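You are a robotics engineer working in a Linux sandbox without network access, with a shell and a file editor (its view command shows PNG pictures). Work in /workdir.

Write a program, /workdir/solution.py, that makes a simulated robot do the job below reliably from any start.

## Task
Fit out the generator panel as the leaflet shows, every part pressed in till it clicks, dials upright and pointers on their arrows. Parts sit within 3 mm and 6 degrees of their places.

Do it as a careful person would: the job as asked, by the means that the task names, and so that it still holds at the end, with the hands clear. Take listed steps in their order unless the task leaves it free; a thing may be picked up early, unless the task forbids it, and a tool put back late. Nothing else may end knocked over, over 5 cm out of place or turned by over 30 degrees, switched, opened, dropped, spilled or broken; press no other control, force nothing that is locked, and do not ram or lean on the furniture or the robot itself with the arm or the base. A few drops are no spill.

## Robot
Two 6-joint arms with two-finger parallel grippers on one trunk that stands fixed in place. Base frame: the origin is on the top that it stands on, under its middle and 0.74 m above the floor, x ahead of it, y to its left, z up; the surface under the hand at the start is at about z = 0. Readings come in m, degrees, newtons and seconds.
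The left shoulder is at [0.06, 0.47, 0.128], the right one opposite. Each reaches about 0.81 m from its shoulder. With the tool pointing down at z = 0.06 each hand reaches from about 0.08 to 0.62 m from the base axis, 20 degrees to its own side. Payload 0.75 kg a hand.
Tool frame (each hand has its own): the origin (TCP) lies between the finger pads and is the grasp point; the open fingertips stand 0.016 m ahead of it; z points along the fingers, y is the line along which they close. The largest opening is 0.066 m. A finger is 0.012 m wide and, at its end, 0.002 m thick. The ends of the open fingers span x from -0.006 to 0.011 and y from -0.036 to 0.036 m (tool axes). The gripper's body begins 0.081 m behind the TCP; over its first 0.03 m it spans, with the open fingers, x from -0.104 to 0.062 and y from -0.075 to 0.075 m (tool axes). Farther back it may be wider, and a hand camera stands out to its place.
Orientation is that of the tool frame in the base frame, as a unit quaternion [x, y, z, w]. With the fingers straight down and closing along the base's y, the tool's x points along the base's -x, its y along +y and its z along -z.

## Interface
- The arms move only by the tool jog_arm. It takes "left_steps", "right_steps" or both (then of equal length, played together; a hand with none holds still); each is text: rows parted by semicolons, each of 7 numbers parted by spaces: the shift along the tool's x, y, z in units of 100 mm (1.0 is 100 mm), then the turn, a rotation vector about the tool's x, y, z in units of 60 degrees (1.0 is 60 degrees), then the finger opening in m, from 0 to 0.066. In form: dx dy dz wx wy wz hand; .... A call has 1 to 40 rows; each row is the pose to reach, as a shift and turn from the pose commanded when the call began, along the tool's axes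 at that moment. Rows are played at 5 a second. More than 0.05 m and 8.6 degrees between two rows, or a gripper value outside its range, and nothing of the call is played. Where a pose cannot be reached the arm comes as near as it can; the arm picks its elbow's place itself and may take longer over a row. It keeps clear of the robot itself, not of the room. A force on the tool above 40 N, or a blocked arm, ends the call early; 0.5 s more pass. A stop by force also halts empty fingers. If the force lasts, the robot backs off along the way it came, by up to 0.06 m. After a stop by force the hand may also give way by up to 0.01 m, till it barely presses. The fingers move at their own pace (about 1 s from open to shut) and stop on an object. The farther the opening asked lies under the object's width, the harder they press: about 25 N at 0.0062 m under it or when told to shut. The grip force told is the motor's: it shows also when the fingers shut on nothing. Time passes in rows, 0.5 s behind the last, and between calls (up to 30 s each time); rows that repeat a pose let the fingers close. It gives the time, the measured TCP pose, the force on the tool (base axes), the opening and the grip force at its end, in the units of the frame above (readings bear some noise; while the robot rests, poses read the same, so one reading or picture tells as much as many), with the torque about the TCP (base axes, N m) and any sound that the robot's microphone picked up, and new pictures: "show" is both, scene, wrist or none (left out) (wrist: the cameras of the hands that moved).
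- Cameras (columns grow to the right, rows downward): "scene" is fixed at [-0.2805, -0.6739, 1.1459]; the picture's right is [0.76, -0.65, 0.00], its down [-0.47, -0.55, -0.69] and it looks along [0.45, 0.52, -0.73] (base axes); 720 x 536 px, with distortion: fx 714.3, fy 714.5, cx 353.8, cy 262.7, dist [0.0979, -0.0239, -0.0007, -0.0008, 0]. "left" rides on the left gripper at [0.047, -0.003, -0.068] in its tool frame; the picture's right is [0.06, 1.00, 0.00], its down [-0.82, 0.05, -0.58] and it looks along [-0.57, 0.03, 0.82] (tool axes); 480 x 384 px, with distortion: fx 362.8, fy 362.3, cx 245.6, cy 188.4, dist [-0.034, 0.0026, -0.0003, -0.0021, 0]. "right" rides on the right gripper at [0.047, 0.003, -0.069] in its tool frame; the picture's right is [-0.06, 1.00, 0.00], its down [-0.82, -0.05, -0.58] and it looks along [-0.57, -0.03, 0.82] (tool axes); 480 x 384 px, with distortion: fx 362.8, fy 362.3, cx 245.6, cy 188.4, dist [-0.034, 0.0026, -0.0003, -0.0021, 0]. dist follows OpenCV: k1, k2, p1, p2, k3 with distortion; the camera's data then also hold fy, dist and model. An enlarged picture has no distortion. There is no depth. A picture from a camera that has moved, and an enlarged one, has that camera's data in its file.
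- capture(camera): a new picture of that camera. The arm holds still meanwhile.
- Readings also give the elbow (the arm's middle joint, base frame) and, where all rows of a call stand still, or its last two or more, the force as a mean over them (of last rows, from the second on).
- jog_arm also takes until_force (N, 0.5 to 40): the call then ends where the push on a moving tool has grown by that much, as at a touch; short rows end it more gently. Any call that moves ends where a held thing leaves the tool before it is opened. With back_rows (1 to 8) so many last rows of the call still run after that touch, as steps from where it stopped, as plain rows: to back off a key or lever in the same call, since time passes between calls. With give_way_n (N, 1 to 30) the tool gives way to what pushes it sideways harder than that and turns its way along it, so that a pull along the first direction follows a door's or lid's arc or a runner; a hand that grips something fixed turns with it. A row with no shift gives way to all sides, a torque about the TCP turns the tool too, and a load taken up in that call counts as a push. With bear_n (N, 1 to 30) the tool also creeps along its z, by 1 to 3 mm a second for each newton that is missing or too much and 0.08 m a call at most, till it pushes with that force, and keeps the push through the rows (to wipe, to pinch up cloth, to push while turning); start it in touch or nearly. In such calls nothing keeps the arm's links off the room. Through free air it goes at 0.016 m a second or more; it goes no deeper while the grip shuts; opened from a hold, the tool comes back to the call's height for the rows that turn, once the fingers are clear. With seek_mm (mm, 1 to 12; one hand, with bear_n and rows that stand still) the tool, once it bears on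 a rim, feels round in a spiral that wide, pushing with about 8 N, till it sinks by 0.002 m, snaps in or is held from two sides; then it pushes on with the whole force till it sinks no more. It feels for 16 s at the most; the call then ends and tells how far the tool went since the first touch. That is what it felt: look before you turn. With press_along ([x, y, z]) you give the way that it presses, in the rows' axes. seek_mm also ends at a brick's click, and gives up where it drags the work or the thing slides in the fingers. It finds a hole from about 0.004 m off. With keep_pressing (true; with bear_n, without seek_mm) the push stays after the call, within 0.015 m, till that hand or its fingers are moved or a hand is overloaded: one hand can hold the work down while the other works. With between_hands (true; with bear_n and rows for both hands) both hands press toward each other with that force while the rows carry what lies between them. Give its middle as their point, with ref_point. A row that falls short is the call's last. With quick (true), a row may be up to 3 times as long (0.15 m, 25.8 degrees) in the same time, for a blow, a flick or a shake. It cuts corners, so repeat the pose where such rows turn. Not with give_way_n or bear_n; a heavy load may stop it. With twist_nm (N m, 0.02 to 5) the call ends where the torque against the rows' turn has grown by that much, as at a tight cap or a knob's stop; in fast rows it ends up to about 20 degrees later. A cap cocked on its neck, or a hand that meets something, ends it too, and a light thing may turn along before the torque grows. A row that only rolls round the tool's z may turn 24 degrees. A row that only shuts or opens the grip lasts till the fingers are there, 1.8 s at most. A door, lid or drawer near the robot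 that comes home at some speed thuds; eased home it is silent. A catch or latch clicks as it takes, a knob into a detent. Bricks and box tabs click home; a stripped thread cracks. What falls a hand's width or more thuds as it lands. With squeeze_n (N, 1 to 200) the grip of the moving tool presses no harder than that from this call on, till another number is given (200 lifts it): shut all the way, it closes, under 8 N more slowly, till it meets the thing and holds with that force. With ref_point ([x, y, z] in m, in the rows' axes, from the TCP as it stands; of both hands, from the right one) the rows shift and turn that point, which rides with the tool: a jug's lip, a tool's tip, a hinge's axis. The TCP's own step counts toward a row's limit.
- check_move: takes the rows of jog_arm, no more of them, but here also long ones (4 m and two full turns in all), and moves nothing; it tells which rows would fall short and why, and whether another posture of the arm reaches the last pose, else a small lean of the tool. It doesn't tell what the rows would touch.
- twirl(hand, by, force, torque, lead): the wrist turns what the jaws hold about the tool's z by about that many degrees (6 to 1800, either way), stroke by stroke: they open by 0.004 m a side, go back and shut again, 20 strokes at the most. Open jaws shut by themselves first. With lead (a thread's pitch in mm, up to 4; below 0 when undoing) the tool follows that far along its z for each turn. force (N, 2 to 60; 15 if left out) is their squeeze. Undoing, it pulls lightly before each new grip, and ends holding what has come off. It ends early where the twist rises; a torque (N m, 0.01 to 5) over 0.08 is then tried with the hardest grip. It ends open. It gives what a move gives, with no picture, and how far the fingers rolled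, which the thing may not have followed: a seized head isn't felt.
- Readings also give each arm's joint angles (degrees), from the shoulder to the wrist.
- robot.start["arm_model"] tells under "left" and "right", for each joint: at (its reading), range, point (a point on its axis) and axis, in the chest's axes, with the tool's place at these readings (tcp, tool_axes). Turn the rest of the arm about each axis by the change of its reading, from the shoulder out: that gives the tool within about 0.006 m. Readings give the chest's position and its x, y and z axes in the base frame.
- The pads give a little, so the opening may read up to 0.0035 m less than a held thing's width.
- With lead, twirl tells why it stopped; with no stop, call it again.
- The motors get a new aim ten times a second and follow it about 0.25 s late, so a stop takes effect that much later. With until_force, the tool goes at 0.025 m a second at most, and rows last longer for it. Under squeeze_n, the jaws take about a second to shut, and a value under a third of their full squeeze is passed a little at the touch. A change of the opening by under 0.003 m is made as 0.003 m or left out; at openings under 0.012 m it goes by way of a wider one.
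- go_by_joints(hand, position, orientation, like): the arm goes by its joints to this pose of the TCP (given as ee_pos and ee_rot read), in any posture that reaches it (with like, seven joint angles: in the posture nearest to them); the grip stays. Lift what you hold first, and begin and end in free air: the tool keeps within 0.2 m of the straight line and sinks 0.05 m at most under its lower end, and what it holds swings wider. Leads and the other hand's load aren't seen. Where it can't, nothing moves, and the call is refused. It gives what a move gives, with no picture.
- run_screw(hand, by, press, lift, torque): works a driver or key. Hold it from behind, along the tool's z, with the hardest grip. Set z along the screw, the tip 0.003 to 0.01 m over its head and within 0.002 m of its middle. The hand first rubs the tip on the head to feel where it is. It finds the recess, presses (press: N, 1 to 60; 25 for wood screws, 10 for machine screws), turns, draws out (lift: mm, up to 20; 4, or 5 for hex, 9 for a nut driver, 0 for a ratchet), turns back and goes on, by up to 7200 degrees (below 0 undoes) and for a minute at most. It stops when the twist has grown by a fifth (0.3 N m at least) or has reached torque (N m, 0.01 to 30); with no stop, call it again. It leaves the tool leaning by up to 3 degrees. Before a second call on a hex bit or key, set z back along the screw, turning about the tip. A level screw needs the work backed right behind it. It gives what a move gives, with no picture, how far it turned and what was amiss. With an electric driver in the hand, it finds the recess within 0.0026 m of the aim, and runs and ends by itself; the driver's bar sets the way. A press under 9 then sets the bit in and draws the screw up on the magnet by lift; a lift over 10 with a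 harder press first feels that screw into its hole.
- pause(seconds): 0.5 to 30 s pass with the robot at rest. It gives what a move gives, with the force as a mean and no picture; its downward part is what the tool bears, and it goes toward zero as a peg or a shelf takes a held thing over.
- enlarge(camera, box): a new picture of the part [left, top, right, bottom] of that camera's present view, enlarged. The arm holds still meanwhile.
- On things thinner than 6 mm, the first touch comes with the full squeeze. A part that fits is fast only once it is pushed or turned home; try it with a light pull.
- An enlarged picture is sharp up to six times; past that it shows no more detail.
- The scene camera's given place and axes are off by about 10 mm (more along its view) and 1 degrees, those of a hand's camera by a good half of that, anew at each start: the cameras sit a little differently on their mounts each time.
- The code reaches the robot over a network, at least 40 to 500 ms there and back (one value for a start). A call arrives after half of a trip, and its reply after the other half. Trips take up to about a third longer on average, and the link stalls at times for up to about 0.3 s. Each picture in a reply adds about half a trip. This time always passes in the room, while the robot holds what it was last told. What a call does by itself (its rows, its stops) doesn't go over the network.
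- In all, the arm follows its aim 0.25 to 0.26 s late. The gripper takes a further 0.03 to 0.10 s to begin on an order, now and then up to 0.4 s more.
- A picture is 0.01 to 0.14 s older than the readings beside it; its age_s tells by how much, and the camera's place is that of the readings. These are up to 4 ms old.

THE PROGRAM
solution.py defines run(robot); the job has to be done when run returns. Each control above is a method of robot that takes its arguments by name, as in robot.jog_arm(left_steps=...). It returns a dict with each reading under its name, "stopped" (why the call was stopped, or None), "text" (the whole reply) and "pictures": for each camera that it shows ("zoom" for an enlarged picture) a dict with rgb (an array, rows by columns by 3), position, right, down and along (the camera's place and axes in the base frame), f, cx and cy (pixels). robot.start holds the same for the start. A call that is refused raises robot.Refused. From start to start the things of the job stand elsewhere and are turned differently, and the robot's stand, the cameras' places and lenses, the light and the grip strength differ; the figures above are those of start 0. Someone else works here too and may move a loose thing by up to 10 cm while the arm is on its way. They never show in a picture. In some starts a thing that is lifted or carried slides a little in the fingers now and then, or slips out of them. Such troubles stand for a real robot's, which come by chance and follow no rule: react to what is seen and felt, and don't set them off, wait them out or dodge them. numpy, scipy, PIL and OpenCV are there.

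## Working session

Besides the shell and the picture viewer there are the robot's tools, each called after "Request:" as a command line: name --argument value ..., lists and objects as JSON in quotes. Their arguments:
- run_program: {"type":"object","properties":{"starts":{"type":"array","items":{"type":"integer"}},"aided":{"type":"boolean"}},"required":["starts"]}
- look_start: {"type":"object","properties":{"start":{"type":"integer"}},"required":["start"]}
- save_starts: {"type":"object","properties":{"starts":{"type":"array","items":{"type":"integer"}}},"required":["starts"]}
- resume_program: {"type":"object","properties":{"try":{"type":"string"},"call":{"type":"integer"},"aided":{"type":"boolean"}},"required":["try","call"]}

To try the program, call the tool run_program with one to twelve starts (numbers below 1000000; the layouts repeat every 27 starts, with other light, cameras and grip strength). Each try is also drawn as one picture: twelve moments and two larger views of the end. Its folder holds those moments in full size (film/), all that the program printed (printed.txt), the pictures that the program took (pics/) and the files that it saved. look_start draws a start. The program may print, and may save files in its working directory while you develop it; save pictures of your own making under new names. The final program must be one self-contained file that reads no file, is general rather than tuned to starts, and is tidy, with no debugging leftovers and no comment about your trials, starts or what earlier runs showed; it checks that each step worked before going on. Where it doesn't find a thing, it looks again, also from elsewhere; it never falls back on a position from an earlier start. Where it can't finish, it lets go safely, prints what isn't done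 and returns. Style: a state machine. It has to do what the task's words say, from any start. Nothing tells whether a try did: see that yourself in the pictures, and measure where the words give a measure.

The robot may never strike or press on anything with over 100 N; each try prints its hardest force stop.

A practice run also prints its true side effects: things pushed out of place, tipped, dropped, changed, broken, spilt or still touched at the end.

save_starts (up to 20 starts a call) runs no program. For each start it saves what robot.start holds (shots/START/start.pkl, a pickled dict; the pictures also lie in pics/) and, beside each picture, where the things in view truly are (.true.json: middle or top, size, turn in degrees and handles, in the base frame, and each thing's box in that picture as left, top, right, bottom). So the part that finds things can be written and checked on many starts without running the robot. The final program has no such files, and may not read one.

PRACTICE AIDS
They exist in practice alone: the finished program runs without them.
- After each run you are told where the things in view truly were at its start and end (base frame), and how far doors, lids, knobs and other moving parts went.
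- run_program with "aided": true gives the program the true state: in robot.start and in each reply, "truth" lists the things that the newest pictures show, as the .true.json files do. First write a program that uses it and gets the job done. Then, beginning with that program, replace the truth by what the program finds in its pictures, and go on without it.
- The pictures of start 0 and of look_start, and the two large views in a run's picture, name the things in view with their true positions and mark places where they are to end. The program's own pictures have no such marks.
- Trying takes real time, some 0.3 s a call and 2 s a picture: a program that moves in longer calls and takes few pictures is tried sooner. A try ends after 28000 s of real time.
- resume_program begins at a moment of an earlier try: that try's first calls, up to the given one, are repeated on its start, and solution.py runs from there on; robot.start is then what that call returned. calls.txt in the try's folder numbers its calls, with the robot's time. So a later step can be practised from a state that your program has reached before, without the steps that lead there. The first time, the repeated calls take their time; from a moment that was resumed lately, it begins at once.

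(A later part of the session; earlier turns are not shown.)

```bash
cd /workdir && ls && wc -l src/* && cat src/i_job.py
```

```text
dev
pics
runs
shots
solution.py
src
src_027
start0
v
   138 src/a_geometry.py
   192 src/b_shapes.py
   224 src/c_view.py
   330 src/d_parts.py
   159 src/e_room.py
   214 src/f_arm.py
   197 src/g_plan.py
   205 src/h_scene.py
   478 src/i_job.py
  2137 total
from h_scene import *  # build: drop


# ------------------------------------------------------------------- the job

MOST_TROUBLES, MOST_STATES = 14, 150
HOVER, DIP = 36 * MM, 7 * MM
SEEK_FORCE, PRESS_FORCE, PUSH_FORCES = 8, 20, (22, 30, 30)


class Step:
    """One part to fit, and what has been tried for it."""

    def __init__(self, kind, place):
        self.kind, self.seat = kind, frame((*np.multiply(place, MM), kind.seat))
        self.troubles, self.states, self.pushes = 0, 0, 0
        self.clicks = None  # how many clicks had been heard when the part first neared its socket
        self.last_place, self.search = None, None

    def __str__(self):
        x, y = self.seat[:2, 3] / MM
        return f'the {self.kind.name} at ({x:.0f}, {y:.0f}) mm on the panel'


class Held:
    """A part in the fingers, and how it sits there."""

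    def __init__(self, arm, kind, pose):
        """Measure the part, just gripped at about this pose and not yet lifted."""
        self.arm, self.kind, self.spin = arm, kind, 0.
        view, tool = arm.look(), arm.tool
        shift = view.best_shift(kind.solid, pose[None], (4, 10))[2]
        start = view.shifted(pose, carry(tool, PINCH)[0], shift)
        seen, _, share = view.fit(kind.solid, start, doubt((1.5, 1, 1), (.5, .5, 1)), (3, 3, 2, 2),
                                  tool[:3, :3], prior=pose)
        log('grip', 'share %.2f' % share, change_to(inverse(tool) @ seen, inverse(tool) @ pose) / doubt(1, 1), 'opening %.1f' % (arm.opening / MM))  # dev
        pose = seen if share > .35 else pose
        keep('grip', view, kind, pose)  # dev
        self.imprint = Imprint(view, kind.solid, pose)
        self.settle(inverse(tool) @ pose)

    def settle(self, imprinted):
        self.imprinted = imprinted
        radius = np.hypot(self.kind.solid.radius, self.kind.middle[2])
        self.arm.load = np.c_[carry(imprinted, self.kind.middle), radius]

    @property
    def hold(self):
        """The part's pose in the tool frame."""
        return self.imprinted @ frame(axes=turn(2, self.spin))

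    @property
    def pose(self):
        return self.arm.tool @ self.hold

    def is_gripped(self):
        return self.arm.opening > self.arm.grip + 2.5 * MM

    def follow(self, view):
        """Take in any slide. Tells whether it is still known how the part sits."""
        if not self.is_gripped():
            raise Trouble(f'the {self.kind.name} is no longer in the fingers')
        if len(self.imprint.marks[0]) < 24:
            return True
        imprinted, share = self.imprint.follow(view, self.arm.tool, self.imprinted, PINCH)
        log('hold', len(self.imprint.marks[0]), 'share %.2f' % share, change_to(imprinted, self.imprinted) / doubt(1, 1), 'opening %.1f' % (self.arm.opening / MM))  # dev
        keep('hold', view, self.kind, self.arm.tool @ imprinted)  # dev
        if share > .5:
            self.settle(imprinted)
        return share > .5

    def read_face(self, view):
        """Take in which way the dial or the pointer points."""
        top = self.pose @ frame(2 * self.kind.middle)
        angle, likeness = self.kind.face.read(view, top, 1.5 * MM, ((180, 6), (4, .5)))
        log('face %.2f' % likeness, 'turned %.1f' % (angle / DEG))  # dev
        if likeness > .45:
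            self.spin += self.kind.squared(angle)
        return likeness > .45


class Job:
    """The state machine. Each state is a method that returns the next state, or None at the end."""

    def __init__(self, robot):
        self.bench, self.refusal = Bench(robot), robot.Refused
        self.steps, self.undone, self.prepared = [Step(*entry) for entry in KIT], [], False
        self.part = None  # the sighting of the part in work, while it is at rest
        self.leg = None  # how it is grasped and where it goes
        self.held = None  # how it sits in the fingers
        self.seen = None  # the panel's pose as the hand over the socket last saw it

    @property
    def step(self):
        return self.steps[0]

    @property
    def arm(self):
        return self.bench.arm

    def run(self, state):
        while state:
            checkpoint(self, state)  # dev
            try:
                state = state()
            except (Trouble, self.refusal) as trouble:
                print(f'Trouble: {trouble}')
                if not self.steps:
                    break
                self.step.troubles += 1
                state = self.recover
            if state and self.steps:
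                self.step.states += 1
                if self.step.troubles > MOST_TROUBLES or self.step.states > MOST_STATES:
                    state = self.give_up
        for step in self.undone + self.steps:
            print(f'Not done: {step}')

    # States

    def prepare(self):
        """Find the panel, learn the arms' errors on it, and survey the table."""
        bench, records = self.bench, []
        bench.find_panel()
        for side in SHOULDER:
            bench.calibrate(side, records)
        for _ in bench.sweep(bench.table_spots(), 2.5):
            pass
        bench.on_table = [part.middle[:2] for part in bench.parts() if part.score > SURE]
        self.prepared = True
        return self.choose

    def choose(self):
        """Settle on the part for the leaflet's next step."""
        if not self.steps:
            return self.finish
        self.part = self.candidate(self.step.last_place)
        return self.examine if self.part else self.search

    def search(self):
        """Look for the part, first where it was last and then farther off."""
        step = self.step
        if step.search is None:
            step.search = self.bench.sweeps(step.last_place)
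        for _ in step.search:
            if self.candidate(step.last_place):
                return self.choose
        step.search = None
        step.troubles += 3
        raise Trouble(f'the {step.kind.name} was not found')

    def examine(self):
        """Look at the part from close by, till two views agree on what it is and how it lies."""
        bench, step, earlier = self.bench, self.step, self.part
        views = bench.views(bench.room(), [earlier.middle], (.16, .2), (-5, 10, 25, 40))
        for view in itertools.islice(views, 4):
            bench.forget(earlier)
            found = bench.study(view)[0]
            part = self.candidate(earlier.middle)
            if part not in found:
                continue
            if part.agrees_with(earlier) and part.score + min(earlier.score, SURE) > 1.8 * SURE:
                self.part, step.last_place, step.search = part, part.middle, None
                seated = length(part.middle - self.socket_middle()) < 3 * MM
                return self.verify if seated and step.clicks is not None else self.pick
            if length(part.middle - earlier.middle) > 40 * MM:
                break
            earlier = part
        bench.forget(earlier)
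        if self.part.score > SURE:
            step.last_place = self.part.middle
        return self.choose

    def pick(self):
        """Grasp the part in the way that leads to its socket soonest, and lift it."""
        bench, part, kind = self.bench, self.part, self.step.kind
        room, whole = bench.room(without=part), bench.room()
        leg = self.leg = self.planner(room).first_leg(part.pose)
        log('leg', kind.name, (part.middle / MM).round(), round(part.pose[2, 2], 2), leg.side, 'lean %.0f' % (np.arctan2(leg.grasp[2, 0], -leg.grasp[2, 2]) / DEG), 'roll %.0f' % (np.arcsin(leg.grasp[2, 1]) / DEG), 'w %.0f+%.0f' % (leg.width / MM, leg.spare / MM), 'gap %.1f' % (room.clearance(leg.side, joints_for(leg.side, leg.grasp), min(.066, leg.width + leg.spare)) / MM), leg.landing.spot, leg.landing.axis)  # dev
        bench.use(whole, leg.side)
        arm, closing = self.arm, leg.grasp[:3, 1]
        arm.grip = min(leg.width + leg.spare, WIDE_OPEN)
        back, camera_is_low = unit(UP - closing[2] * closing), leg.grasp[2, 0] < -.3
        hover = frame(HOVER * (unit(back - leg.grasp[:3, 2]) if camera_is_low else back)) @ leg.grasp
        bench.go(whole, self.above(room, hover))
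        pose = self.confirm(arm.look(), part, camera_is_low)
        grasp = pose @ inverse(part.pose) @ leg.grasp
        arm.home_in(grasp, back, (24, 13, 5, 0))
        miss = change_to(grasp, arm.tool)[:3]
        log('at grasp', change_to(grasp, arm.tool) / doubt(1, 1))  # dev
        if length(miss) > 1.3 * MM:
            arm.glide(grasp, correction=.8)
            log('at grasp', change_to(grasp, arm.tool) / doubt(1, 1))  # dev
        arm.set_grip(leg.width - 8 * MM)
        if not -5 * MM < arm.opening - leg.width < 5 * MM:
            raise Trouble(f'the fingers shut to {arm.opening / MM:.0f} mm on the {kind.name}')
        bench.forget(part)
        aside = (arm.tool[:3, 3] - carry(pose, kind.middle)[0]) @ closing
        self.held = Held(arm, kind, frame(aside * closing) @ pose)
        arm.lift(HOVER + 10 * MM)
        self.held.follow(arm.look())
        return self.insert if leg.landing.spot is None else self.set_down

    def set_down(self):
        """Put the held part on the table, to be taken again in a better way."""
        bench, arm, held = self.bench, self.arm, self.held
        room = bench.room()
        bench.go(room, self.above(room, raised(self.landing_pose(room), HOVER)))
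        held.follow(arm.look())
        arm.home_in(self.landing_pose(room), UP, (20, 12))
        known = held.follow(arm.look())
        goal = self.landing_pose(room)
        for gap in (5, -1):
            arm.glide(raised(goal, gap * MM), correction=.8)
        log('at landing', change_to(goal, arm.tool) / doubt(1, 1), 'tilt %.1f' % (np.arccos(held.pose[2, 2]) / DEG))  # dev
        settles = held.pose[:3, 2] @ self.leg.landing.axis > np.cos(6 * DEG)
        axes = aligned(held.pose[:3, :3], 2, self.leg.landing.axis)
        place = carry(held.pose, held.kind.middle)[0] * (1, 1, 0)
        self.part = Sighting(held.kind, held.kind.resting(place, axes), SURE + .1)
        bench.sightings.append(self.part)
        self.step.last_place = self.part.middle
        self.let_go(FINGER_ROOM)
        return self.pick if known and settles and not self.step.troubles else self.examine

    def insert(self):
        """Line the held part up with its socket by sight, and let it in gently."""
        bench, arm, step, kind = self.bench, self.arm, self.step, self.step.kind
        for looked_round in (False, True):
            room, self.seen = bench.room(), bench.panel.pose
            bench.go(room, self.above(room, self.socket_pose(kind.mouth + HOVER)))
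            if self.align() or looked_round:
                break
            bench.relocate_panel()
        step.clicks, step.pushes = bench.clicks if step.clicks is None else step.clicks, 0
        for attempt in range(4):
            arm.home_in(self.socket_pose(kind.mouth), UP, (20, 14))
            self.align()
            joints, margin = arm.solve(raised(self.socket_pose(kind.seat), 6 * MM))
            if margin < 0 or room.clearance(arm.side, joints, arm.opening) < -2 * MM:
                raise Trouble(f'the {kind.name} sits too far askew in the fingers')
            if self.enter(3 + attempt):
                return self.press
            arm.lift(14 * MM)
        raise Trouble(f'the {kind.name} did not enter its socket')

    def press(self):
        """Turn the part, which is in its socket, the right way, and press it home."""
        arm, held, kind = self.arm, self.held, self.step.kind
        if kind.face and not kind.solid.square and not self.has_clicked():
            askew = bearing(held.pose[:3, 0] @ self.seen[:3, :3])
            log('askew %.1f' % (askew / DEG))  # dev
            if abs(askew) > DEG:
                arm.glide(held.pose @ frame(axes=turn(2, -askew)) @ inverse(held.hold))
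        if not self.has_clicked():
            arm.press(PRESS_FORCE, 14)
        log('pressed', self.has_clicked(), 'short %.1f' % ((self.foot()[2] - kind.seat) / MM))  # dev
        self.step.last_place = self.socket_middle()
        self.let_go(TIGHT_ROOM + MM)
        return self.verify

    def verify(self):
        """See how the part stands in its socket, and go on only when it has clicked in."""
        bench, step, kind = self.bench, self.step, self.step.kind
        view = self.arm.look()
        pose, paint, share = self.measure_seat(view)
        offset = change_to(inverse(self.seen) @ pose, step.seat)
        log('verify', self.has_clicked(), 'paint %.2f share %.2f' % (paint, share), offset / doubt(1, 1))  # dev
        there = paint > .11
        straight = there and share > .65
        worn_out = step.pushes == len(PUSH_FORCES)
        if self.has_clicked() or straight and worn_out:
            if not self.has_clicked():
                print(f'No click was heard, but under the hardest push {step} looks home.')
            bench.panel.fit(kind.solid, step.seat)
            bench.loose.remove(kind)
            bench.forget(Sighting(kind, pose, 0))
            self.steps.pop(0)
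            return self.choose
        if straight and kind.face and abs(offset[5]) > 4 * DEG:
            self.part = Sighting(kind, pose, SURE)
            return self.pick
        toppled = not straight and any(
            part.kind is kind and part.score > SURE and part.middle[2] > PANEL_TOP
            for part in bench.study(view)[0])
        if there and not toppled and not worn_out:
            return self.push
        raise Trouble(f'the {kind.name} is not home in its socket')

    def push(self):
        """Press the part home with the shut fingers."""
        bench, arm, step = self.bench, self.arm, self.step
        room, top = bench.room(), carry(self.seen @ step.seat, 2 * step.kind.middle)[0]
        headings = bearing(-arm.tool[:3, 0]) + HEADINGS[:, None]
        axes = tool_axes(headings, np.arange(-30, 31, 5) * DEG).reshape(-1, 3, 3)
        tools = frame(top - axes @ (PINCH + TIP * UP), axes)
        costs = (awkwardness(room, arm, raised(tools, 8 * MM), 0) + 30 * (1 + axes[:, 2, 2])
                 + arm.effort(arm.solve(tools)[0]))
        goal = tools[costs.argmin()]
        bench.go(room, self.above(room, raised(goal, HOVER)))
        arm.set_grip(0)
        arm.home_in(goal, UP, (20, 12, 6))
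        arm.press(PUSH_FORCES[step.pushes], 14)
        step.pushes += 1
        log('pushed', self.has_clicked(), change_to(goal, arm.tool) / doubt(1, 1))  # dev
        arm.lift(HOVER)
        arm.set_grip(min(step.kind.width + FINGER_ROOM, WIDE_OPEN))
        return self.verify

    def recover(self):
        """Get the hand empty and clear, so that the step can begin again."""
        bench, arm, step = self.bench, self.arm, self.step
        if not self.prepared:
            return self.prepare
        if self.held and self.has_clicked():
            self.let_go(TIGHT_ROOM + MM)
            return self.verify
        if self.held and self.held.is_gripped():
            arm.lift(24 * MM)
            landing = self.planner(bench.room()).refuge(arm.side, arm.tool, self.held.hold)
            self.leg = self.leg._replace(landing=landing)
            return self.set_down
        dropped, self.held, arm.load = self.held, None, NO_LOAD
        arm.set_grip(max(arm.grip, arm.opening + 6 * MM))
        if dropped:
            step.last_place, step.search = arm.tool[:3, 3] * (1, 1, 0), None
            arm.grip = min(step.kind.width + FINGER_ROOM, WIDE_OPEN)
        arm.lift(np.clip(.13 - arm.tool[2, 3], 0, HOVER))
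        if dropped and length((step.last_place - self.socket_middle())[:2]) < 25 * MM:
            return self.verify
        return self.choose

    def give_up(self):
        """Leave this step, and any that would cover it, undone."""
        failed = self.steps.pop(0)
        covering = [step for step in self.steps
                    if length(step.seat[:2, 3] - failed.seat[:2, 3]) < MM]
        self.undone += [failed] + covering
        self.steps = [step for step in self.steps if step not in covering]
        if self.held:
            self.arm.press(3, 40)
            self.let_go(TIGHT_ROOM)
        return self.choose if self.prepared else None

    def finish(self):
        self.arm.grip = WIDE_OPEN
        self.bench.park(self.bench.room())
        if not self.undone:
            print('All parts are in.')

    # Helpers

    def has_clicked(self):
        return self.step.clicks is not None and self.bench.clicks > self.step.clicks

    def socket_middle(self):
        """Where the middle of the part in work is when it is home."""
        return carry(self.bench.panel.pose @ self.step.seat, self.step.kind.middle)[0]

    def foot(self):
        """Where the held part's foot is, in the panel's frame."""
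        return (inverse(self.seen) @ self.held.pose)[:3, 3]

    def candidate(self, near):
        """The most likely part of the kind in work; of several good ones, the nearest."""
        parts = [part for part in self.bench.parts() if part.kind is self.step.kind]
        return max(parts, default=None, key=lambda part: part.score + (
            0 if near is None else np.exp(-length((part.middle - near)[:2]) / .06)))

    def planner(self, room):
        """A planner whose choices vary the more, the more has gone wrong in this step."""
        bench, step = self.bench, self.step
        return Planner(bench.arms, room, step.kind, bench.panel, bench.panel.pose @ step.seat,
                       bench.free_spots(room, step.kind),
                       lambda count: bench.dice.random(count) * (.1 + step.troubles))

    def above(self, room, tool):
        """The joint angles for the pose, or for the nearest free one over it."""
        arm, rises = self.arm, np.array([0, 10, 20, 35, -10]) * MM
        joints, margins = arm.solve(frame(rises[:, None] * UP) @ tool)
        good = (margins > 0) & (room.clearance(arm.side, joints, arm.grip, arm.load) > 3 * MM)
        return joints[good.argmax()]

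    def let_go(self, spare):
        self.arm.set_grip(self.leg.width + spare)
        self.held, self.arm.load = None, NO_LOAD
        self.arm.lift(HOVER + 10 * MM)

    def confirm(self, view, part, camera_is_low):
        """The part's pose as seen from just over it."""
        kind, pivot = part.kind, carry(part.pose, part.kind.pinch)[0]
        turns = kind.solid.square or rest_of(part.pose) == LYING
        angles = np.arange(-9, 10, 3) * DEG if turns else [0]
        swung = frame(pivot, turn(2, angles)) @ frame(-pivot) @ part.pose
        _, pose, shift = view.best_shift(kind.solid, swung, 11)
        pose, _, share = view.fit(kind.solid, view.shifted(pose, pivot, shift),
                                  doubt((2, 2, .6), (.1, .1, 4 if turns else .1)), (4, 3, 2, 2),
                                  prior=part.pose)
        paint = Finder(view, self.arm.table, self.bench.panel).paint_score(kind, pose)
        log('confirm', 'share %.2f paint %.2f' % (share, paint), change_to(pose, part.pose) / doubt(1, 1))  # dev
        keep('confirm', view, kind, pose)  # dev
        if share < .4 or paint < (.08 if camera_is_low else .18):
            raise Trouble(f'the {kind.name} does not show where it was')
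        return pose

    def landing_pose(self, room):
        """The tool's pose that rests the held part on its spot, as squarely as there is room for."""
        arm, landing, hold = self.arm, self.leg.landing, self.held.hold
        askew = swing(landing.axes @ hold[:3, 2], landing.axis)
        for share in (1, .8, .6, .3, 0):
            axes = Rotation.from_rotvec(share * askew).as_matrix() @ landing.axes
            tool = frame(landing.spot - axes @ PINCH, axes)
            tips = carry(tool, FINGER_BALLS[:5, :3])[:, 2].min() - 2 * MM
            lowest = carry(tool @ hold, self.held.kind.solid.rims[0])[:, 2].min()
            tool = raised(tool, -min(lowest, tips))
            joints, margin = arm.solve(tool)
            if margin > 0 and room.clearance(arm.side, joints, self.leg.width + FINGER_ROOM) > 0:
                break
        return tool

    def socket_pose(self, height):
        """The tool's pose that has the held part's foot so high over its place on the panel."""
        hold = self.held.hold
        axes = aligned(self.seen[:3, :3].T @ self.leg.landing.axes @ hold[:3, :3], 2, UP)
        place = np.r_[self.step.seat[:2, 3], height]
        return self.seen @ frame(place, np.eye(3) if self.step.kind.face else axes) @ inverse(hold)

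    def align(self, strict=True):
        """Measure the held part and the panel in one picture. Tells whether the panel showed."""
        view, held, kind = self.arm.look(), self.held, self.step.kind
        known = held.follow(view) and (kind.face is None or held.read_face(view))
        if strict and not known:
            raise Trouble(f'the {kind.name} does not show as it should in the fingers')
        view.cover(carry(held.pose, kind.solid.rims[0]), 3)
        pose, _, share = view.fit(self.bench.panel, self.seen, doubt(2, .5), WIDE_SEARCH)
        log('panel', 'share %.2f' % share, change_to(pose, self.seen) / doubt(1, 1))  # dev
        keep('panel', view, self.bench.panel, pose)  # dev
        if share > .5:
            self.seen = pose
        return share > .5

    def enter(self, seek_mm):
        """Lower the part into its socket, feeling for it if need be. Tells whether it went in."""
        arm, kind = self.arm, self.step.kind
        for gap in (8, 4, 1.5):
            arm.glide(self.socket_pose(kind.mouth + gap * MM), correction=.8)
        miss = change_to(self.socket_pose(kind.mouth + 1.5 * MM), arm.tool)
        log('at mouth', miss / doubt(1, 1))  # dev
        if length(miss[:2]) > 3 * MM:
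            return False
        arm.glide(self.socket_pose(kind.mouth - DIP), SLOW / 3, correction=.5)
        log('dipped %.1f' % ((kind.mouth - self.foot()[2]) / MM), change_to(self.socket_pose(kind.mouth - DIP), arm.tool) / doubt(1, 1))  # dev
        if self.foot()[2] > kind.mouth - DIP + 2 * MM:
            arm.relax()
            arm.press(SEEK_FORCE, 14, seek_mm=seek_mm)
            log('sought %.1f' % ((kind.mouth - self.foot()[2]) / MM))  # dev
        self.align(strict=False)
        off = self.foot() - self.step.seat[:3, 3]
        log('entered %.1f' % ((kind.mouth - self.foot()[2]) / MM), off / MM)  # dev
        return self.has_clicked() or (self.foot()[2] < kind.mouth - .6 * DIP
                                      and length(off[:2]) < 4 * MM)

    def measure_seat(self, view):
        """The pose of the part in its socket, and how well its paints and its edges show there."""
        panel, step, kind = self.bench.panel, self.step, self.step.kind
        finder, clear = Finder(view, self.arm.table, panel), view.clear.copy()
        view.cover(carry(panel.pose @ step.seat, kind.solid.rims[0]), 8)
        pose, _, share = view.fit(panel, panel.pose, doubt(2, .5), WIDE_SEARCH)
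        self.seen, view.clear = pose if share > .5 else panel.pose, clear
        pose, _, share = view.fit(kind.solid, self.seen @ step.seat, doubt((1, 1, 1.5), 1))
        if kind.face:
            pose = kind.oriented(view, pose, ((180, 6), (4, .5)))[0]
        keep('seat', view, kind, pose)  # dev
        return pose, finder.paint_score(kind, pose), share


def run(robot):
    job = Job(robot)
    job.run(job.prepare)
```

```bash
cd /workdir && cat src/a_geometry.py src/b_shapes.py
```

```text
"""Fits out the generator panel with two arms, guided by the cameras.

Lengths are in metres and angles in radians, unless a table says millimetres.
"""
import collections
import functools
import itertools

import cv2
import numpy as np
from scipy.optimize import least_squares, linear_sum_assignment
from scipy.spatial.transform import Rotation

MM = 0.001
DEG = np.pi / 180
UP = np.array([0, 0, 1.])


class Trouble(Exception):
    """A step did not work; the message tells what was seen or felt."""


# ------------------------------------------------------------------ geometry

def turn(axis, angle):
    """Rotation matrices about the coordinate axis 0, 1 or 2."""
    angle = np.asarray(angle, float)
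    i, j = (axis + 1) % 3, (axis + 2) % 3
    matrix = np.zeros(angle.shape + (3, 3))
    matrix[..., axis, axis] = 1
    matrix[..., i, i] = matrix[..., j, j] = np.cos(angle)
    matrix[..., j, i] = np.sin(angle)
    matrix[..., i, j] = -np.sin(angle)
    return matrix


def frame(place=(0, 0, 0), axes=np.eye(3)):
    """Poses as 4 x 4 matrices."""
    place = np.asarray(place, float)
    pose = np.zeros(np.broadcast_shapes(place.shape[:-1], axes.shape[:-2]) + (4, 4))
    pose[..., :3, :3], pose[..., :3, 3], pose[..., 3, 3] = axes, place, 1
    return pose


def carry(pose, points):
    """Points given in a frame, in the axes that the frame stands in."""
    return points @ np.swapaxes(pose[..., :3, :3], -1, -2) + pose[..., None, :3, 3]


def nudged(pose, change):
    """The pose shifted by change[:3] and turned about its origin by change[3:]."""
    return frame(pose[..., :3, 3] + change[..., :3],
                 Rotation.from_rotvec(change[..., 3:]).as_matrix() @ pose[..., :3, :3])


def change_to(goal, pose):
    """The change by which `nudged` takes the pose to the goal."""
    spin = Rotation.from_matrix(goal[..., :3, :3] @ np.swapaxes(pose[..., :3, :3], -1, -2))
    return np.concatenate([goal[..., :3, 3] - pose[..., :3, 3], spin.as_rotvec()], -1)


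def raised(pose, height):
    return frame((0, 0, height)) @ pose


def swing(start, goal):
    """The least turn, as a rotation vector, that takes one direction to the other."""
    normal = np.cross(start, goal)
    return unit(normal) * np.arctan2(length(normal), start @ goal)


def aligned(axes, number, direction):
    """The axes turned the least way that puts the one with this number along the direction."""
    return Rotation.from_rotvec(swing(axes[:, number], direction)).as_matrix() @ axes


def length(vectors):
    return np.linalg.norm(vectors, axis=-1)


def unit(vectors):
    return vectors / np.maximum(length(vectors), 1e-12)[..., None]


def bearing(vector):
    return np.arctan2(vector[..., 1], vector[..., 0])


def wrapped(angle):
    return (angle + np.pi) % (2 * np.pi) - np.pi


def circle(count):
    angles = (np.arange(count) + .5) * 2 * np.pi / count
    return np.c_[np.cos(angles), np.sin(angles), np.zeros(count)]


inverse = np.linalg.inv


# ---------------------------------------------------------------- kinematics

SHOULDER = {'left': np.array([.06, .47, .128]), 'right': np.array([.06, -.47, .128])}
UPPER_ARM, FOREARM, HAND = np.array([.05955, 0, .3]), .3, .1998
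# The least and the greatest reading of each joint that keeps the arm off the robot's body.
LIMITS = {side: np.array([(least, -95, 15, -125, 12, -168), (most, 67, 160, 125, 122, 168)]) * DEG
          for side, least, most in (('left', -76.5, 63.5), ('right', -63.5, 76.5))}


def tool_axes(heading, lean=0.):
    """Fingers down, camera looking toward the heading; a lean turns the camera downward."""
    return turn(2, heading) @ turn(1, np.pi + np.asarray(lean))


def links(side, joints):
    """The tool's pose, the elbow and the wrist at these joint angles."""
    waist, shoulder, bend, roll, pitch, twist = np.moveaxis(joints, -1, 0)
    upper = turn(2, waist) @ turn(1, shoulder)
    fore = upper @ turn(1, bend)
    hand = fore @ turn(2, roll) @ turn(1, pitch) @ turn(2, twist)
    elbow = SHOULDER[side] + upper @ UPPER_ARM
    wrist = elbow + FOREARM * fore[..., 2]
    return frame(wrist + HAND * hand[..., 2], hand), elbow, wrist


def joints_for(side, tool):
    """Joint angles for tool poses."""
    reach = tool[..., :3, 3] - HAND * tool[..., :3, 2] - SHOULDER[side]
    upper, crook = length(UPPER_ARM), np.arctan2(UPPER_ARM[0], UPPER_ARM[2])
    cosine = (length(reach) ** 2 - upper ** 2 - FOREARM ** 2) / (2 * upper * FOREARM)
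    fold = np.arccos(np.clip(cosine, -1, 1))
    slope = (np.arctan2(length(reach[..., :2]), reach[..., 2])
             - np.arctan2(FOREARM * np.sin(fold), upper + FOREARM * np.cos(fold)))
    waist = bearing(reach)
    hand = turn(1, -slope - fold) @ turn(2, -waist) @ tool[..., :3, :3]
    return np.stack([waist, slope - crook, fold + crook, bearing(hand[..., 2]),
                     np.arccos(np.clip(hand[..., 2, 2], -1, 1)),
                     np.arctan2(hand[..., 2, 1], -hand[..., 2, 0])], -1)
from a_geometry import *  # build: drop


# -------------------------------------------------------------------- shapes

# Typical colours on a table that shows as PAINTS['table'].
PAINTS = {'table': (95, 105, 112), 'panel': (128, 158, 148), 'hole': (60, 72, 68),
          'black': (45, 47, 50), 'grey': (108, 110, 115), 'steel': (120, 124, 128),
          'white': (186, 186, 181), 'red': (148, 46, 45), 'orange': (178, 94, 43),
          'yellow': (165, 135, 38), 'green': (40, 110, 57), 'blue': (38, 69, 138)}
PAINT_NUMBER = {paint: number for number, paint in enumerate(PAINTS)}

# Directions spread evenly over all sides.
RISES = np.linspace(-1, 1, 400)
OUTLOOKS = (turn(2, 2.39996 * np.arange(400)) @ turn(1, np.arccos(RISES)))[..., 2]


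class Solid:
    """A round or square body, given by rows of (height, half width, paint up to there) in mm."""

    def __init__(self, *profile, square=False):
        self.z = np.array([0] + [row[0] for row in profile]) * MM
        self.r = np.array([0] + [row[1] for row in profile]) * MM
        self.paints = [row[2] for row in profile]
        self.square, self.height, self.radius = square, self.z.max(), self.r.max()
        rings = [self.ring(z, r) for z, r in zip(self.z, self.r) if r > 0]
        self.rims = tuple(np.vstack(column) for column in zip(*rings))
        self.skin = tuple(np.concatenate(column) for column in zip(*self.patches()))

    def ring(self, z, r, spacing=2.5 * MM):
        """Points round the body at one height, and the way the ring runs at each."""
        out = circle(4 * int(np.clip(1.6 * r / spacing, 3, 14)))
        along = out @ turn(2, -np.pi / 2)
        if self.square:
            out = out / np.abs(out).max(1, keepdims=True)
            along = np.trunc(along / np.abs(along).max(1, keepdims=True))
        return out * r + (0, 0, z), along

    def patches(self):
        """Points on the surface, their normals (as long as their areas) and their paints."""
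        for z0, z1, r0, r1, paint in zip(self.z, self.z[1:], self.r, self.r[1:], self.paints):
            slant = np.hypot(z1 - z0, r1 - r0)
            count = 1 + int(slant / (5 * MM))
            for share in (np.arange(count) + .5) / count:
                r = r0 + share * (r1 - r0)
                points, along = self.ring(z0 + share * (z1 - z0), r, 5 * MM)
                normals = along @ turn(2, np.pi / 2) * (z1 - z0) + (0, 0, r0 - r1)
                girth = r * (8 if self.square else 2 * np.pi)
                yield (points, normals * girth / count / len(points),
                       np.full(len(points), PAINT_NUMBER[paint]))

    def contains(self, points):
        across = np.abs(points[..., :2]).max(-1) if self.square else length(points[..., :2])
        return across < np.interp(points[..., 2], self.z, self.r, left=0, right=0) - .2 * MM

    def hides(self, points, eye):
        steps = np.geomspace(.8 * MM, 90 * MM, 26)[:, None]
        return self.contains(points[:, None] + steps * unit(eye - points)[:, None]).any(1)

    def areas(self):
        """The area that each patch of the skin shows toward each outlook."""
        points, normals, _ = self.skin
        return np.array([np.maximum(normals @ way, 0) * ~self.hides(points, way) for way in OUTLOOKS],
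                        np.float32)

    def edges(self, eye):
        """Points and directions of the rims and flanks that show from the eye."""
        points, tangents = [self.rims[0]], [self.rims[1]]
        for z0, z1, r0, r1 in zip(self.z, self.z[1:], self.r, self.r[1:]):
            count = int((z1 - z0) / (2.5 * MM))
            grazing = (r0 + (r1 - r0) * (eye[2] - z0) / max(z1 - z0, 1e-6)) / length(eye[:2])
            if count == 0 or abs(grazing) >= 1 and not self.square:
                continue
            outs = (circle(4) * np.sqrt(2) if self.square else
                    turn(2, bearing(eye) + np.array([-1, 1]) * np.arccos(grazing))[..., 0])
            for out in outs:
                foot, run = out * r0 + (0, 0, z0), out * (r1 - r0) + (0, 0, z1 - z0)
                points.append(foot + (np.arange(count)[:, None] + .5) / count * run)
                tangents.append(np.tile(unit(run), (count, 1)))
        points, tangents = np.vstack(points), np.vstack(tangents)
        shown = ~self.hides(points, eye)
        return points[shown], tangents[shown]


def strokes(corners, spacing):
    """Points along a line through the corners, and its direction at each."""
    points, tangents = [], []
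    for start, end in zip(corners, corners[1:]):
        count = max(2, int(length(end - start) / spacing))
        points.append(start + (np.arange(count)[:, None] + 1) / (count + 1) * (end - start))
        tangents.append(np.tile(unit(end - start), (count, 1)))
    return np.vstack(points), np.vstack(tangents)


class Fingers:
    """The outline of the two fingers as the hand's own camera sees it, in the tool frame."""

    RIM = np.array([[13.2, 11.34, -6.1], [8.82, 1.42, 15.93], [8.73, 0, 15.93],
                    [-1.22, 0, 16.01], [-17.97, 4.72, -29.86]]) * MM
    ROOT = np.array([[30, 34, -40], [30, 6, -40], [-22, 6, -42], [-22, 34, -42]]) * MM

    def __init__(self, opening):
        def pair(points):
            return [(points + (0, opening / 2, 0)) * (1, side, 1) for side in (-1, 1)]
        self.rims, self.hulls = pair(self.RIM), pair(np.vstack([self.RIM, self.ROOT]))

    def edges(self, _eye):
        return tuple(map(np.vstack, zip(*(strokes(rim, 1.2 * MM) for rim in self.rims))))


# --------------------------------------------------------------------- panel

PANEL_TOP = 52 * MM
PANEL_HALF = np.array([158.8, 103.4]) * MM
COLUMNS, LAMP_ROW = (-128, -73, -18, 37), -6
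HOLDER = Solid((0, 10.35, 'black'), (10, 10.35, 'black'), (10, 7.2, 'black'), (10, 0, 'black'))
SHAFT = Solid((0, 3, 'steel'), (14, 3, 'steel'), (14, 0, 'steel'))
# Each hole's x, y and half width in mm, and whether it is square.
HOLES = ([(-118, 60, 22.75, True), (-42, 60, 23.3, False), (30, 60, 11.75, False),
          (112, 60, 11.75, False)] + [(x, -66, 11.75, False) for x in COLUMNS])
YELLOW_RING = (112, 60, 28.8, False)
SHAFTS = ((112, -8), (112, -68))
ARROW = np.array([(0, 16.25, 0), (2.9, 22, 0), (-2.9, 22, 0), (0, 16.25, 0)]) * MM


class Panel:
    """The panel with what stands on it. Its frame lies in the middle of its top face."""

    def __init__(self):
        self.pose, self.fitted = None, []
        self.standing = [(HOLDER, frame((x * MM, LAMP_ROW * MM, 0))) for x in COLUMNS]
        self.standing += [(SHAFT, frame((x * MM, y * MM, 0))) for x, y in SHAFTS]
        corners = np.array([[1, 1], [-1, 1], [-1, -1], [1, -1], [1, 1]]) * PANEL_HALF
        self.corners = np.c_[corners, np.zeros(5)]
        lines = [strokes(self.corners, 16 * MM)]
        lines += [strokes(ARROW + (x * MM, y * MM, 0), 2 * MM) for x, y in SHAFTS]
        self.rims = []
        for x, y, half, square in HOLES + [YELLOW_RING]:
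            points, tangents = Solid((0, half, 'hole'), square=square).rims
            self.rims.append(points + (x * MM, y * MM, 0))
            lines.append((self.rims[-1], tangents))
        self.flat = tuple(map(np.vstack, zip(*lines)))

    def edges(self, eye):
        points, tangents = [self.flat[0]], [self.flat[1]]
        for solid, pose in self.standing:
            own, along = solid.edges(carry(inverse(pose), eye)[0])
            own = carry(pose, own)
            above = (own[:, 2] > MM) | (solid is HOLDER)
            points.append(own[above])
            tangents.append(along[above] @ pose[:3, :3].T)
        points, tangents = np.vstack(points), np.vstack(tangents)
        shown = np.ones(len(points), bool)
        for solid, pose in self.standing:
            near = length(points - pose[:3, 3]) < solid.radius + 60 * MM
            back = inverse(pose)
            shown[near] &= ~solid.hides(carry(back, points[near]), carry(back, eye)[0])
        return points[shown], tangents[shown]

    def fit(self, solid, pose):
        """Add a part, in the place of whatever it covers."""
        self.fitted.append((solid, pose))
        self.standing = [(other, at) for other, at in self.standing if other.radius > solid.radius
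                         or length((at - pose)[:2, 3]) > MM] + [(solid, pose)]

    def box(self):
        """The corners of the panel's top and foot, in the base frame."""
        corners = carry(self.pose, self.corners)
        return np.vstack([corners, corners * (1, 1, 0)])

    def bodies(self):
        """The points round each thing that stands on the panel, in the base frame."""
        return [carry(self.pose @ pose, solid.rims[0][solid.rims[0][:, 2] >= -pose[2, 3] - MM])
                for solid, pose in self.standing]

    def covers(self, points, margin=0.):
        """Whether these points lie over or under the panel."""
        local = (points - self.pose[:3, 3]) @ self.pose[:3, :2]
        return (np.abs(local) < PANEL_HALF + margin).all(-1)

    def sketch(self, places):
        """The colours that the panel and the table round it roughly have at these places."""
        colours = np.full(places.shape, PAINTS['table'], np.float32)
        colours[(np.abs(places[..., :2]) < PANEL_HALF).all(-1)] = PAINTS['panel']
        marks = [(YELLOW_RING, 'yellow')] + [(hole, 'hole') for hole in HOLES]
        for (x, y, half, square), paint in marks:
            away = np.abs(places[..., :2] / MM - (x, y))
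            colours[(away.max(-1) if square else length(away)) < half] = PAINTS[paint]
        for solid, pose in self.standing:
            colours[length(places[..., :2] - pose[:2, 3]) < solid.radius] = PAINTS[solid.paints[-1]]
        return colours
```

```bash
cd /workdir && cat src/c_view.py
```

```text
from b_shapes import *  # build: drop


# ------------------------------------------------------------------ pictures

# How many pixels far an edge is looked for, round by round, when a body is fitted to a picture.
WIDE_SEARCH = (14, 10, 7, 5, 4, 3, 2, 2)


def camera_pose(picture):
    axes = np.c_[picture['right'], picture['down'], picture['along']]
    return frame(picture['position'], Rotation.from_matrix(axes).as_matrix())


def sample(image, pixels, border=cv2.BORDER_REPLICATE):
    """The image's values at pixels, an array of any shape with column and row last."""
    flat = np.clip(pixels.reshape(-1, 2), -1e4, 1e4).astype(np.float32)
    padded = np.zeros((len(flat) // 512 + 1, 512, 2), np.float32)
    padded.reshape(-1, 2)[:len(flat)] = flat
    values = cv2.remap(image, padded, None, cv2.INTER_LINEAR, borderMode=border)
    return values.reshape(-1, *image.shape[2:])[:len(flat)].reshape(
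        pixels.shape[:-1] + image.shape[2:])


def disc(size):
    return cv2.getStructuringElement(cv2.MORPH_ELLIPSE, (size, size))


class View:
    """A picture without distortion, and the pose of the camera that took it."""

    def __init__(self, picture, pose):
        self.pose, self.focal = pose, picture['f']
        self.centre = np.array([picture['cx'], picture['cy']])
        self.rgb = cv2.GaussianBlur(picture['rgb'].astype(np.float32), (0, 0), .7)
        self.clear = np.ones(self.rgb.shape[:2], np.float32)
        across, down = (cv2.Sobel(self.rgb, -1, *order, scale=1 / 8) for order in ((1, 0), (0, 1)))
        xx, yy, xy = (across * across).mean(2), (down * down).mean(2), (across * down).mean(2)
        scale = .7 * (xx + yy + cv2.GaussianBlur(xx + yy, (0, 0), 2.5)) + 5
        self.grain = cv2.GaussianBlur(np.dstack([xx - yy, 2 * xy]) / scale[..., None], (0, 0), .7)

    @property
    def eye(self):
        return self.pose[:3, 3]

    def project(self, points):
        local = (points - self.eye) @ self.pose[:3, :3]
        return local[..., :2] / np.maximum(local[..., 2:], MM) * self.focal + self.centre

    def rays(self, pixels):
        flat = (pixels - self.centre) / self.focal
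        return np.concatenate([flat, np.ones_like(flat[..., :1])], -1) @ self.pose[:3, :3].T

    def meet(self, pixels, height):
        """Where the lines of sight through these pixels come down to the height."""
        rays = self.rays(pixels)
        return self.eye + rays * (height - self.eye[2]) / np.minimum(rays[..., 2:], -1e-3)

    def sees(self, pixels):
        return sample(self.clear, pixels, cv2.BORDER_CONSTANT) > .99

    def hull(self, points):
        """A mask of what the convex body round these points covers."""
        mask = np.zeros(self.clear.shape, np.uint8)
        pixels = np.clip(self.project(points), -3e3, 3e3).round().astype(np.int32)
        return cv2.fillConvexPoly(mask, cv2.convexHull(pixels), 1)

    def cover(self, points, margin=4):
        """Leave out what the convex body round these points hides."""
        self.clear[cv2.dilate(self.hull(points), np.ones((2 * margin + 1,) * 2)) > 0] = 0

    def trace(self, body, pose):
        """The body's visible edges: their points, their pixels and the pixels' normals."""
        points, tangents = body.edges(carry(inverse(pose), self.eye)[0])
        points = carry(pose, points)
        pixels = self.project(points)
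        along = unit(self.project(points + .1 * MM * tangents @ pose[:3, :3].T) - pixels)
        seen = self.sees(pixels)
        return points[seen], pixels[seen], along[seen, ::-1] * (1, -1)

    def agreement(self, pixels, normals):
        """How plainly the picture has an edge with these normals at these pixels (-1 to 1)."""
        wanted = np.stack([normals[..., 0] ** 2 - normals[..., 1] ** 2, 2 * normals.prod(-1)], -1)
        return (sample(self.grain, pixels, cv2.BORDER_CONSTANT) * wanted).sum(-1)

    def best_shift(self, body, poses, reach):
        """Of these like poses and the shifts in pixels, those at which the body's edges fit best.

        Gives how well they fit (0 to 1), the pose and the shift.
        """
        points, tangents = body.edges(carry(inverse(poses[len(poses) // 2]), self.eye)[0])
        pixels = self.project(carry(poses, points))
        along = unit(self.project(carry(poses, points + .1 * MM * tangents)) - pixels)
        seen = self.sees(pixels)
        normals = along[..., ::-1] * (1, -1) * seen[..., None]
        steps = [np.arange(-far, far + 1, 1 + np.min(reach) // 12) for far in np.broadcast_to(reach, 2)]
        shifts = np.stack(np.meshgrid(*steps), -1).reshape(-1, 2)
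        scores = self.agreement(pixels + shifts[:, None, None], normals).sum(2) / (seen.sum(1) + 5)
        shift, pose = np.unravel_index(scores.argmax(), scores.shape)
        return scores.max(), poses[pose], shifts[shift]

    def shifted(self, pose, point, shift):
        """The pose moved across the view so that its point shows so many pixels farther on."""
        return frame(self.pose[:3, :2] @ shift * ((point - self.eye) @ self.pose[:3, 2]) / self.focal) @ pose

    def edge_offsets(self, pixels, normals, reach):
        """How far along its normal the picture's edge lies from each pixel, where there is one."""
        steps = np.arange(-reach - 1, reach + 1.1, .5)
        lines = pixels[:, None] + steps[:, None] * normals[:, None]
        aside = normals[:, None, ::-1] * (1, -1)
        colours = sum(sample(self.rgb, lines + k * aside) for k in (-1.5, 0, 1.5)) / 3
        slope = length(colours[:, 2:] - colours[:, :-2]) / np.sqrt(3)
        left, middle, right = slope[:, :-2], slope[:, 1:-1], slope[:, 2:]
        peaks = (middle >= left) & (middle > right) & (middle > 1.5)
        appeal = peaks * np.sqrt(middle) * np.exp(-(steps[2:-2] / reach) ** 2)
        best = np.arange(len(pixels)), appeal.argmax(1)
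        bend = np.minimum(left[best] - 2 * middle[best] + right[best], -1e-6)
        return steps[2:-2][best[1]] + (left[best] - right[best]) / (4 * bend), peaks[best]

    def fit(self, body, start, doubt, reaches=(4, 3, 2, 2), axes=np.eye(3), prior=None):
        """Move the body so that its edges lie on the picture's.

        `doubt` tells how far the prior pose may be off: three shifts and three turns along
        the axes. Gives the pose, its information matrix and the share of edges found.
        """
        spread = np.kron(np.eye(2), axes) / doubt
        belief, prior, pose = spread @ spread.T, start if prior is None else prior, start
        information, share = belief, 0.
        for reach in reaches:
            points, pixels, normals = self.trace(body, pose)
            if len(points) < 12:
                return pose, belief, 0.
            offsets, found = self.edge_offsets(pixels, normals, reach)
            pull = np.stack([((self.project(points + step) - pixels) * normals).sum(1)
                             for step in np.eye(3) * 1e-5], 1) / 1e-5
            jacobian = np.c_[pull, np.cross(points - pose[:3, 3], pull)]
            change = np.zeros(6)
            for scale in np.geomspace(reach, reach / 4, 5):
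                weights = 2 * found / (1 + ((offsets - jacobian @ change) / scale) ** 2) ** 2
                information = (jacobian.T * weights) @ jacobian + belief
                change = np.linalg.solve(information, jacobian.T @ (weights * offsets)
                                         + belief @ change_to(prior, pose))
            pose = nudged(pose, change)
            share = np.mean(found & (np.abs(offsets - jacobian @ change) < 1))
        return pose, information, share


def doubt(shift_mm, turn_degrees):
    return np.r_[np.broadcast_to(shift_mm, 3) * MM, np.broadcast_to(turn_degrees, 3) * DEG]


class Imprint:
    """The edges that a held part shows just after the grip; they tell if it slides later on."""

    def __init__(self, view, solid, pose):
        points, pixels, normals = view.trace(solid, pose)
        offsets, found = view.edge_offsets(pixels, normals, 2)
        pixels = pixels + offsets[:, None] * normals
        found &= view.agreement(pixels, normals) > .3
        points = view.eye + view.rays(pixels) * ((points - view.eye) @ view.pose[:3, 2:3])
        along = normals[:, ::-1] * (1, -1) @ view.pose[:3, :2].T
        self.marks = carry(inverse(pose), points[found]), along[found] @ pose[:3, :3]

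    def edges(self, _eye):
        return self.marks

    def follow(self, view, tool, hold, pivot):
        """The part's pose in the tool frame now, and the share of the edges that bear it out."""
        def fit(start):
            pose, _, share = view.fit(self, start, doubt((1, .5, 1), (.5, 1.5, .5)), (3, 2, 2), tool[:3, :3])
            return inverse(tool) @ pose, share

        fits = [fit(tool @ hold)]
        if fits[0][1] < .8:
            toward = unit(carry(tool, pivot)[0] - view.eye)
            slides = frame(np.arange(-9, 10, 3)[:, None] * MM * toward)
            for angle in np.arange(-28, 29, 4) * DEG:
                poses = slides @ tool @ frame(pivot, turn(1, angle)) @ frame(-pivot) @ hold
                _, pose, shift = view.best_shift(self, poses, (4, 44))
                fits.append(fit(view.shifted(pose, carry(tool, pivot)[0], shift)))
        return max(fits, key=lambda entry: entry[1] + .15 * (entry is fits[0]))


def find_fingers(view, opening):
    """The tool's pose from the outline of its fingers, in a view that stands in the tool frame."""
    fingers, tries = Fingers(opening), []
    for depth in np.arange(-20, 21, 2.5) * MM:
        score, pose, shift = view.best_shift(fingers, frame(depth * view.pose[None, :3, 2]), 46)
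        tip = carry(pose, Fingers.RIM[2] * (1, 0, 1))[0]
        tries.append((score, view.shifted(pose, tip, shift)))
    fits = [view.fit(fingers, pose, doubt(15, 1.5), (14, 10, 6, 4, 3, 2, 2))
            for _, pose in sorted(tries, key=lambda entry: -entry[0])[:5]]
    return max(fits, key=lambda fit: fit[2])


def lattice(half, cell):
    """A level grid of places that reaches so far along x and y."""
    x, y = (np.arange(-count, count + 1) * cell for count in np.round(half / cell).astype(int))
    return np.stack(np.broadcast_arrays(x, y[:, None], 0.), -1)


def match(view, sketch, cell, guess, span, turns):
    """The pose near the guess at which the picture looks most like the sketch, and how much."""
    grid = lattice((np.array(sketch.shape[1::-1]) // 2 + np.ceil(span / cell)) * cell, cell)
    best = 0, guess, 0.
    for angle in turns:
        pose = guess @ frame(axes=turn(2, angle))
        pixels = view.project(grid @ pose[:3, :3].T + pose[:3, 3])
        flat, seen = sample(view.rgb, pixels), view.sees(pixels)
        if not seen.any():
            continue
        flat[~seen] = flat[seen].mean(0)
        likeness = np.maximum(cv2.matchTemplate(flat, sketch, cv2.TM_CCOEFF_NORMED), 0)
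        _, score, _, corner = cv2.minMaxLoc(cv2.matchTemplate(flat, sketch, cv2.TM_CCOEFF)
                                            * np.sqrt(likeness))
        if score > best[0]:
            shift = (np.array(corner) - (np.array(likeness.shape[::-1]) - 1) / 2) * cell
            best = score, pose @ frame((*shift, 0)), likeness[corner[::-1]]
    return best[1:]


def match_panel(view, panel, guess, span, turns):
    sketch = cv2.GaussianBlur(panel.sketch(lattice(PANEL_HALF + 15 * MM, 3 * MM)), (0, 0), .8)
    return match(view, sketch, 3 * MM, guess, span, turns)[0]
```

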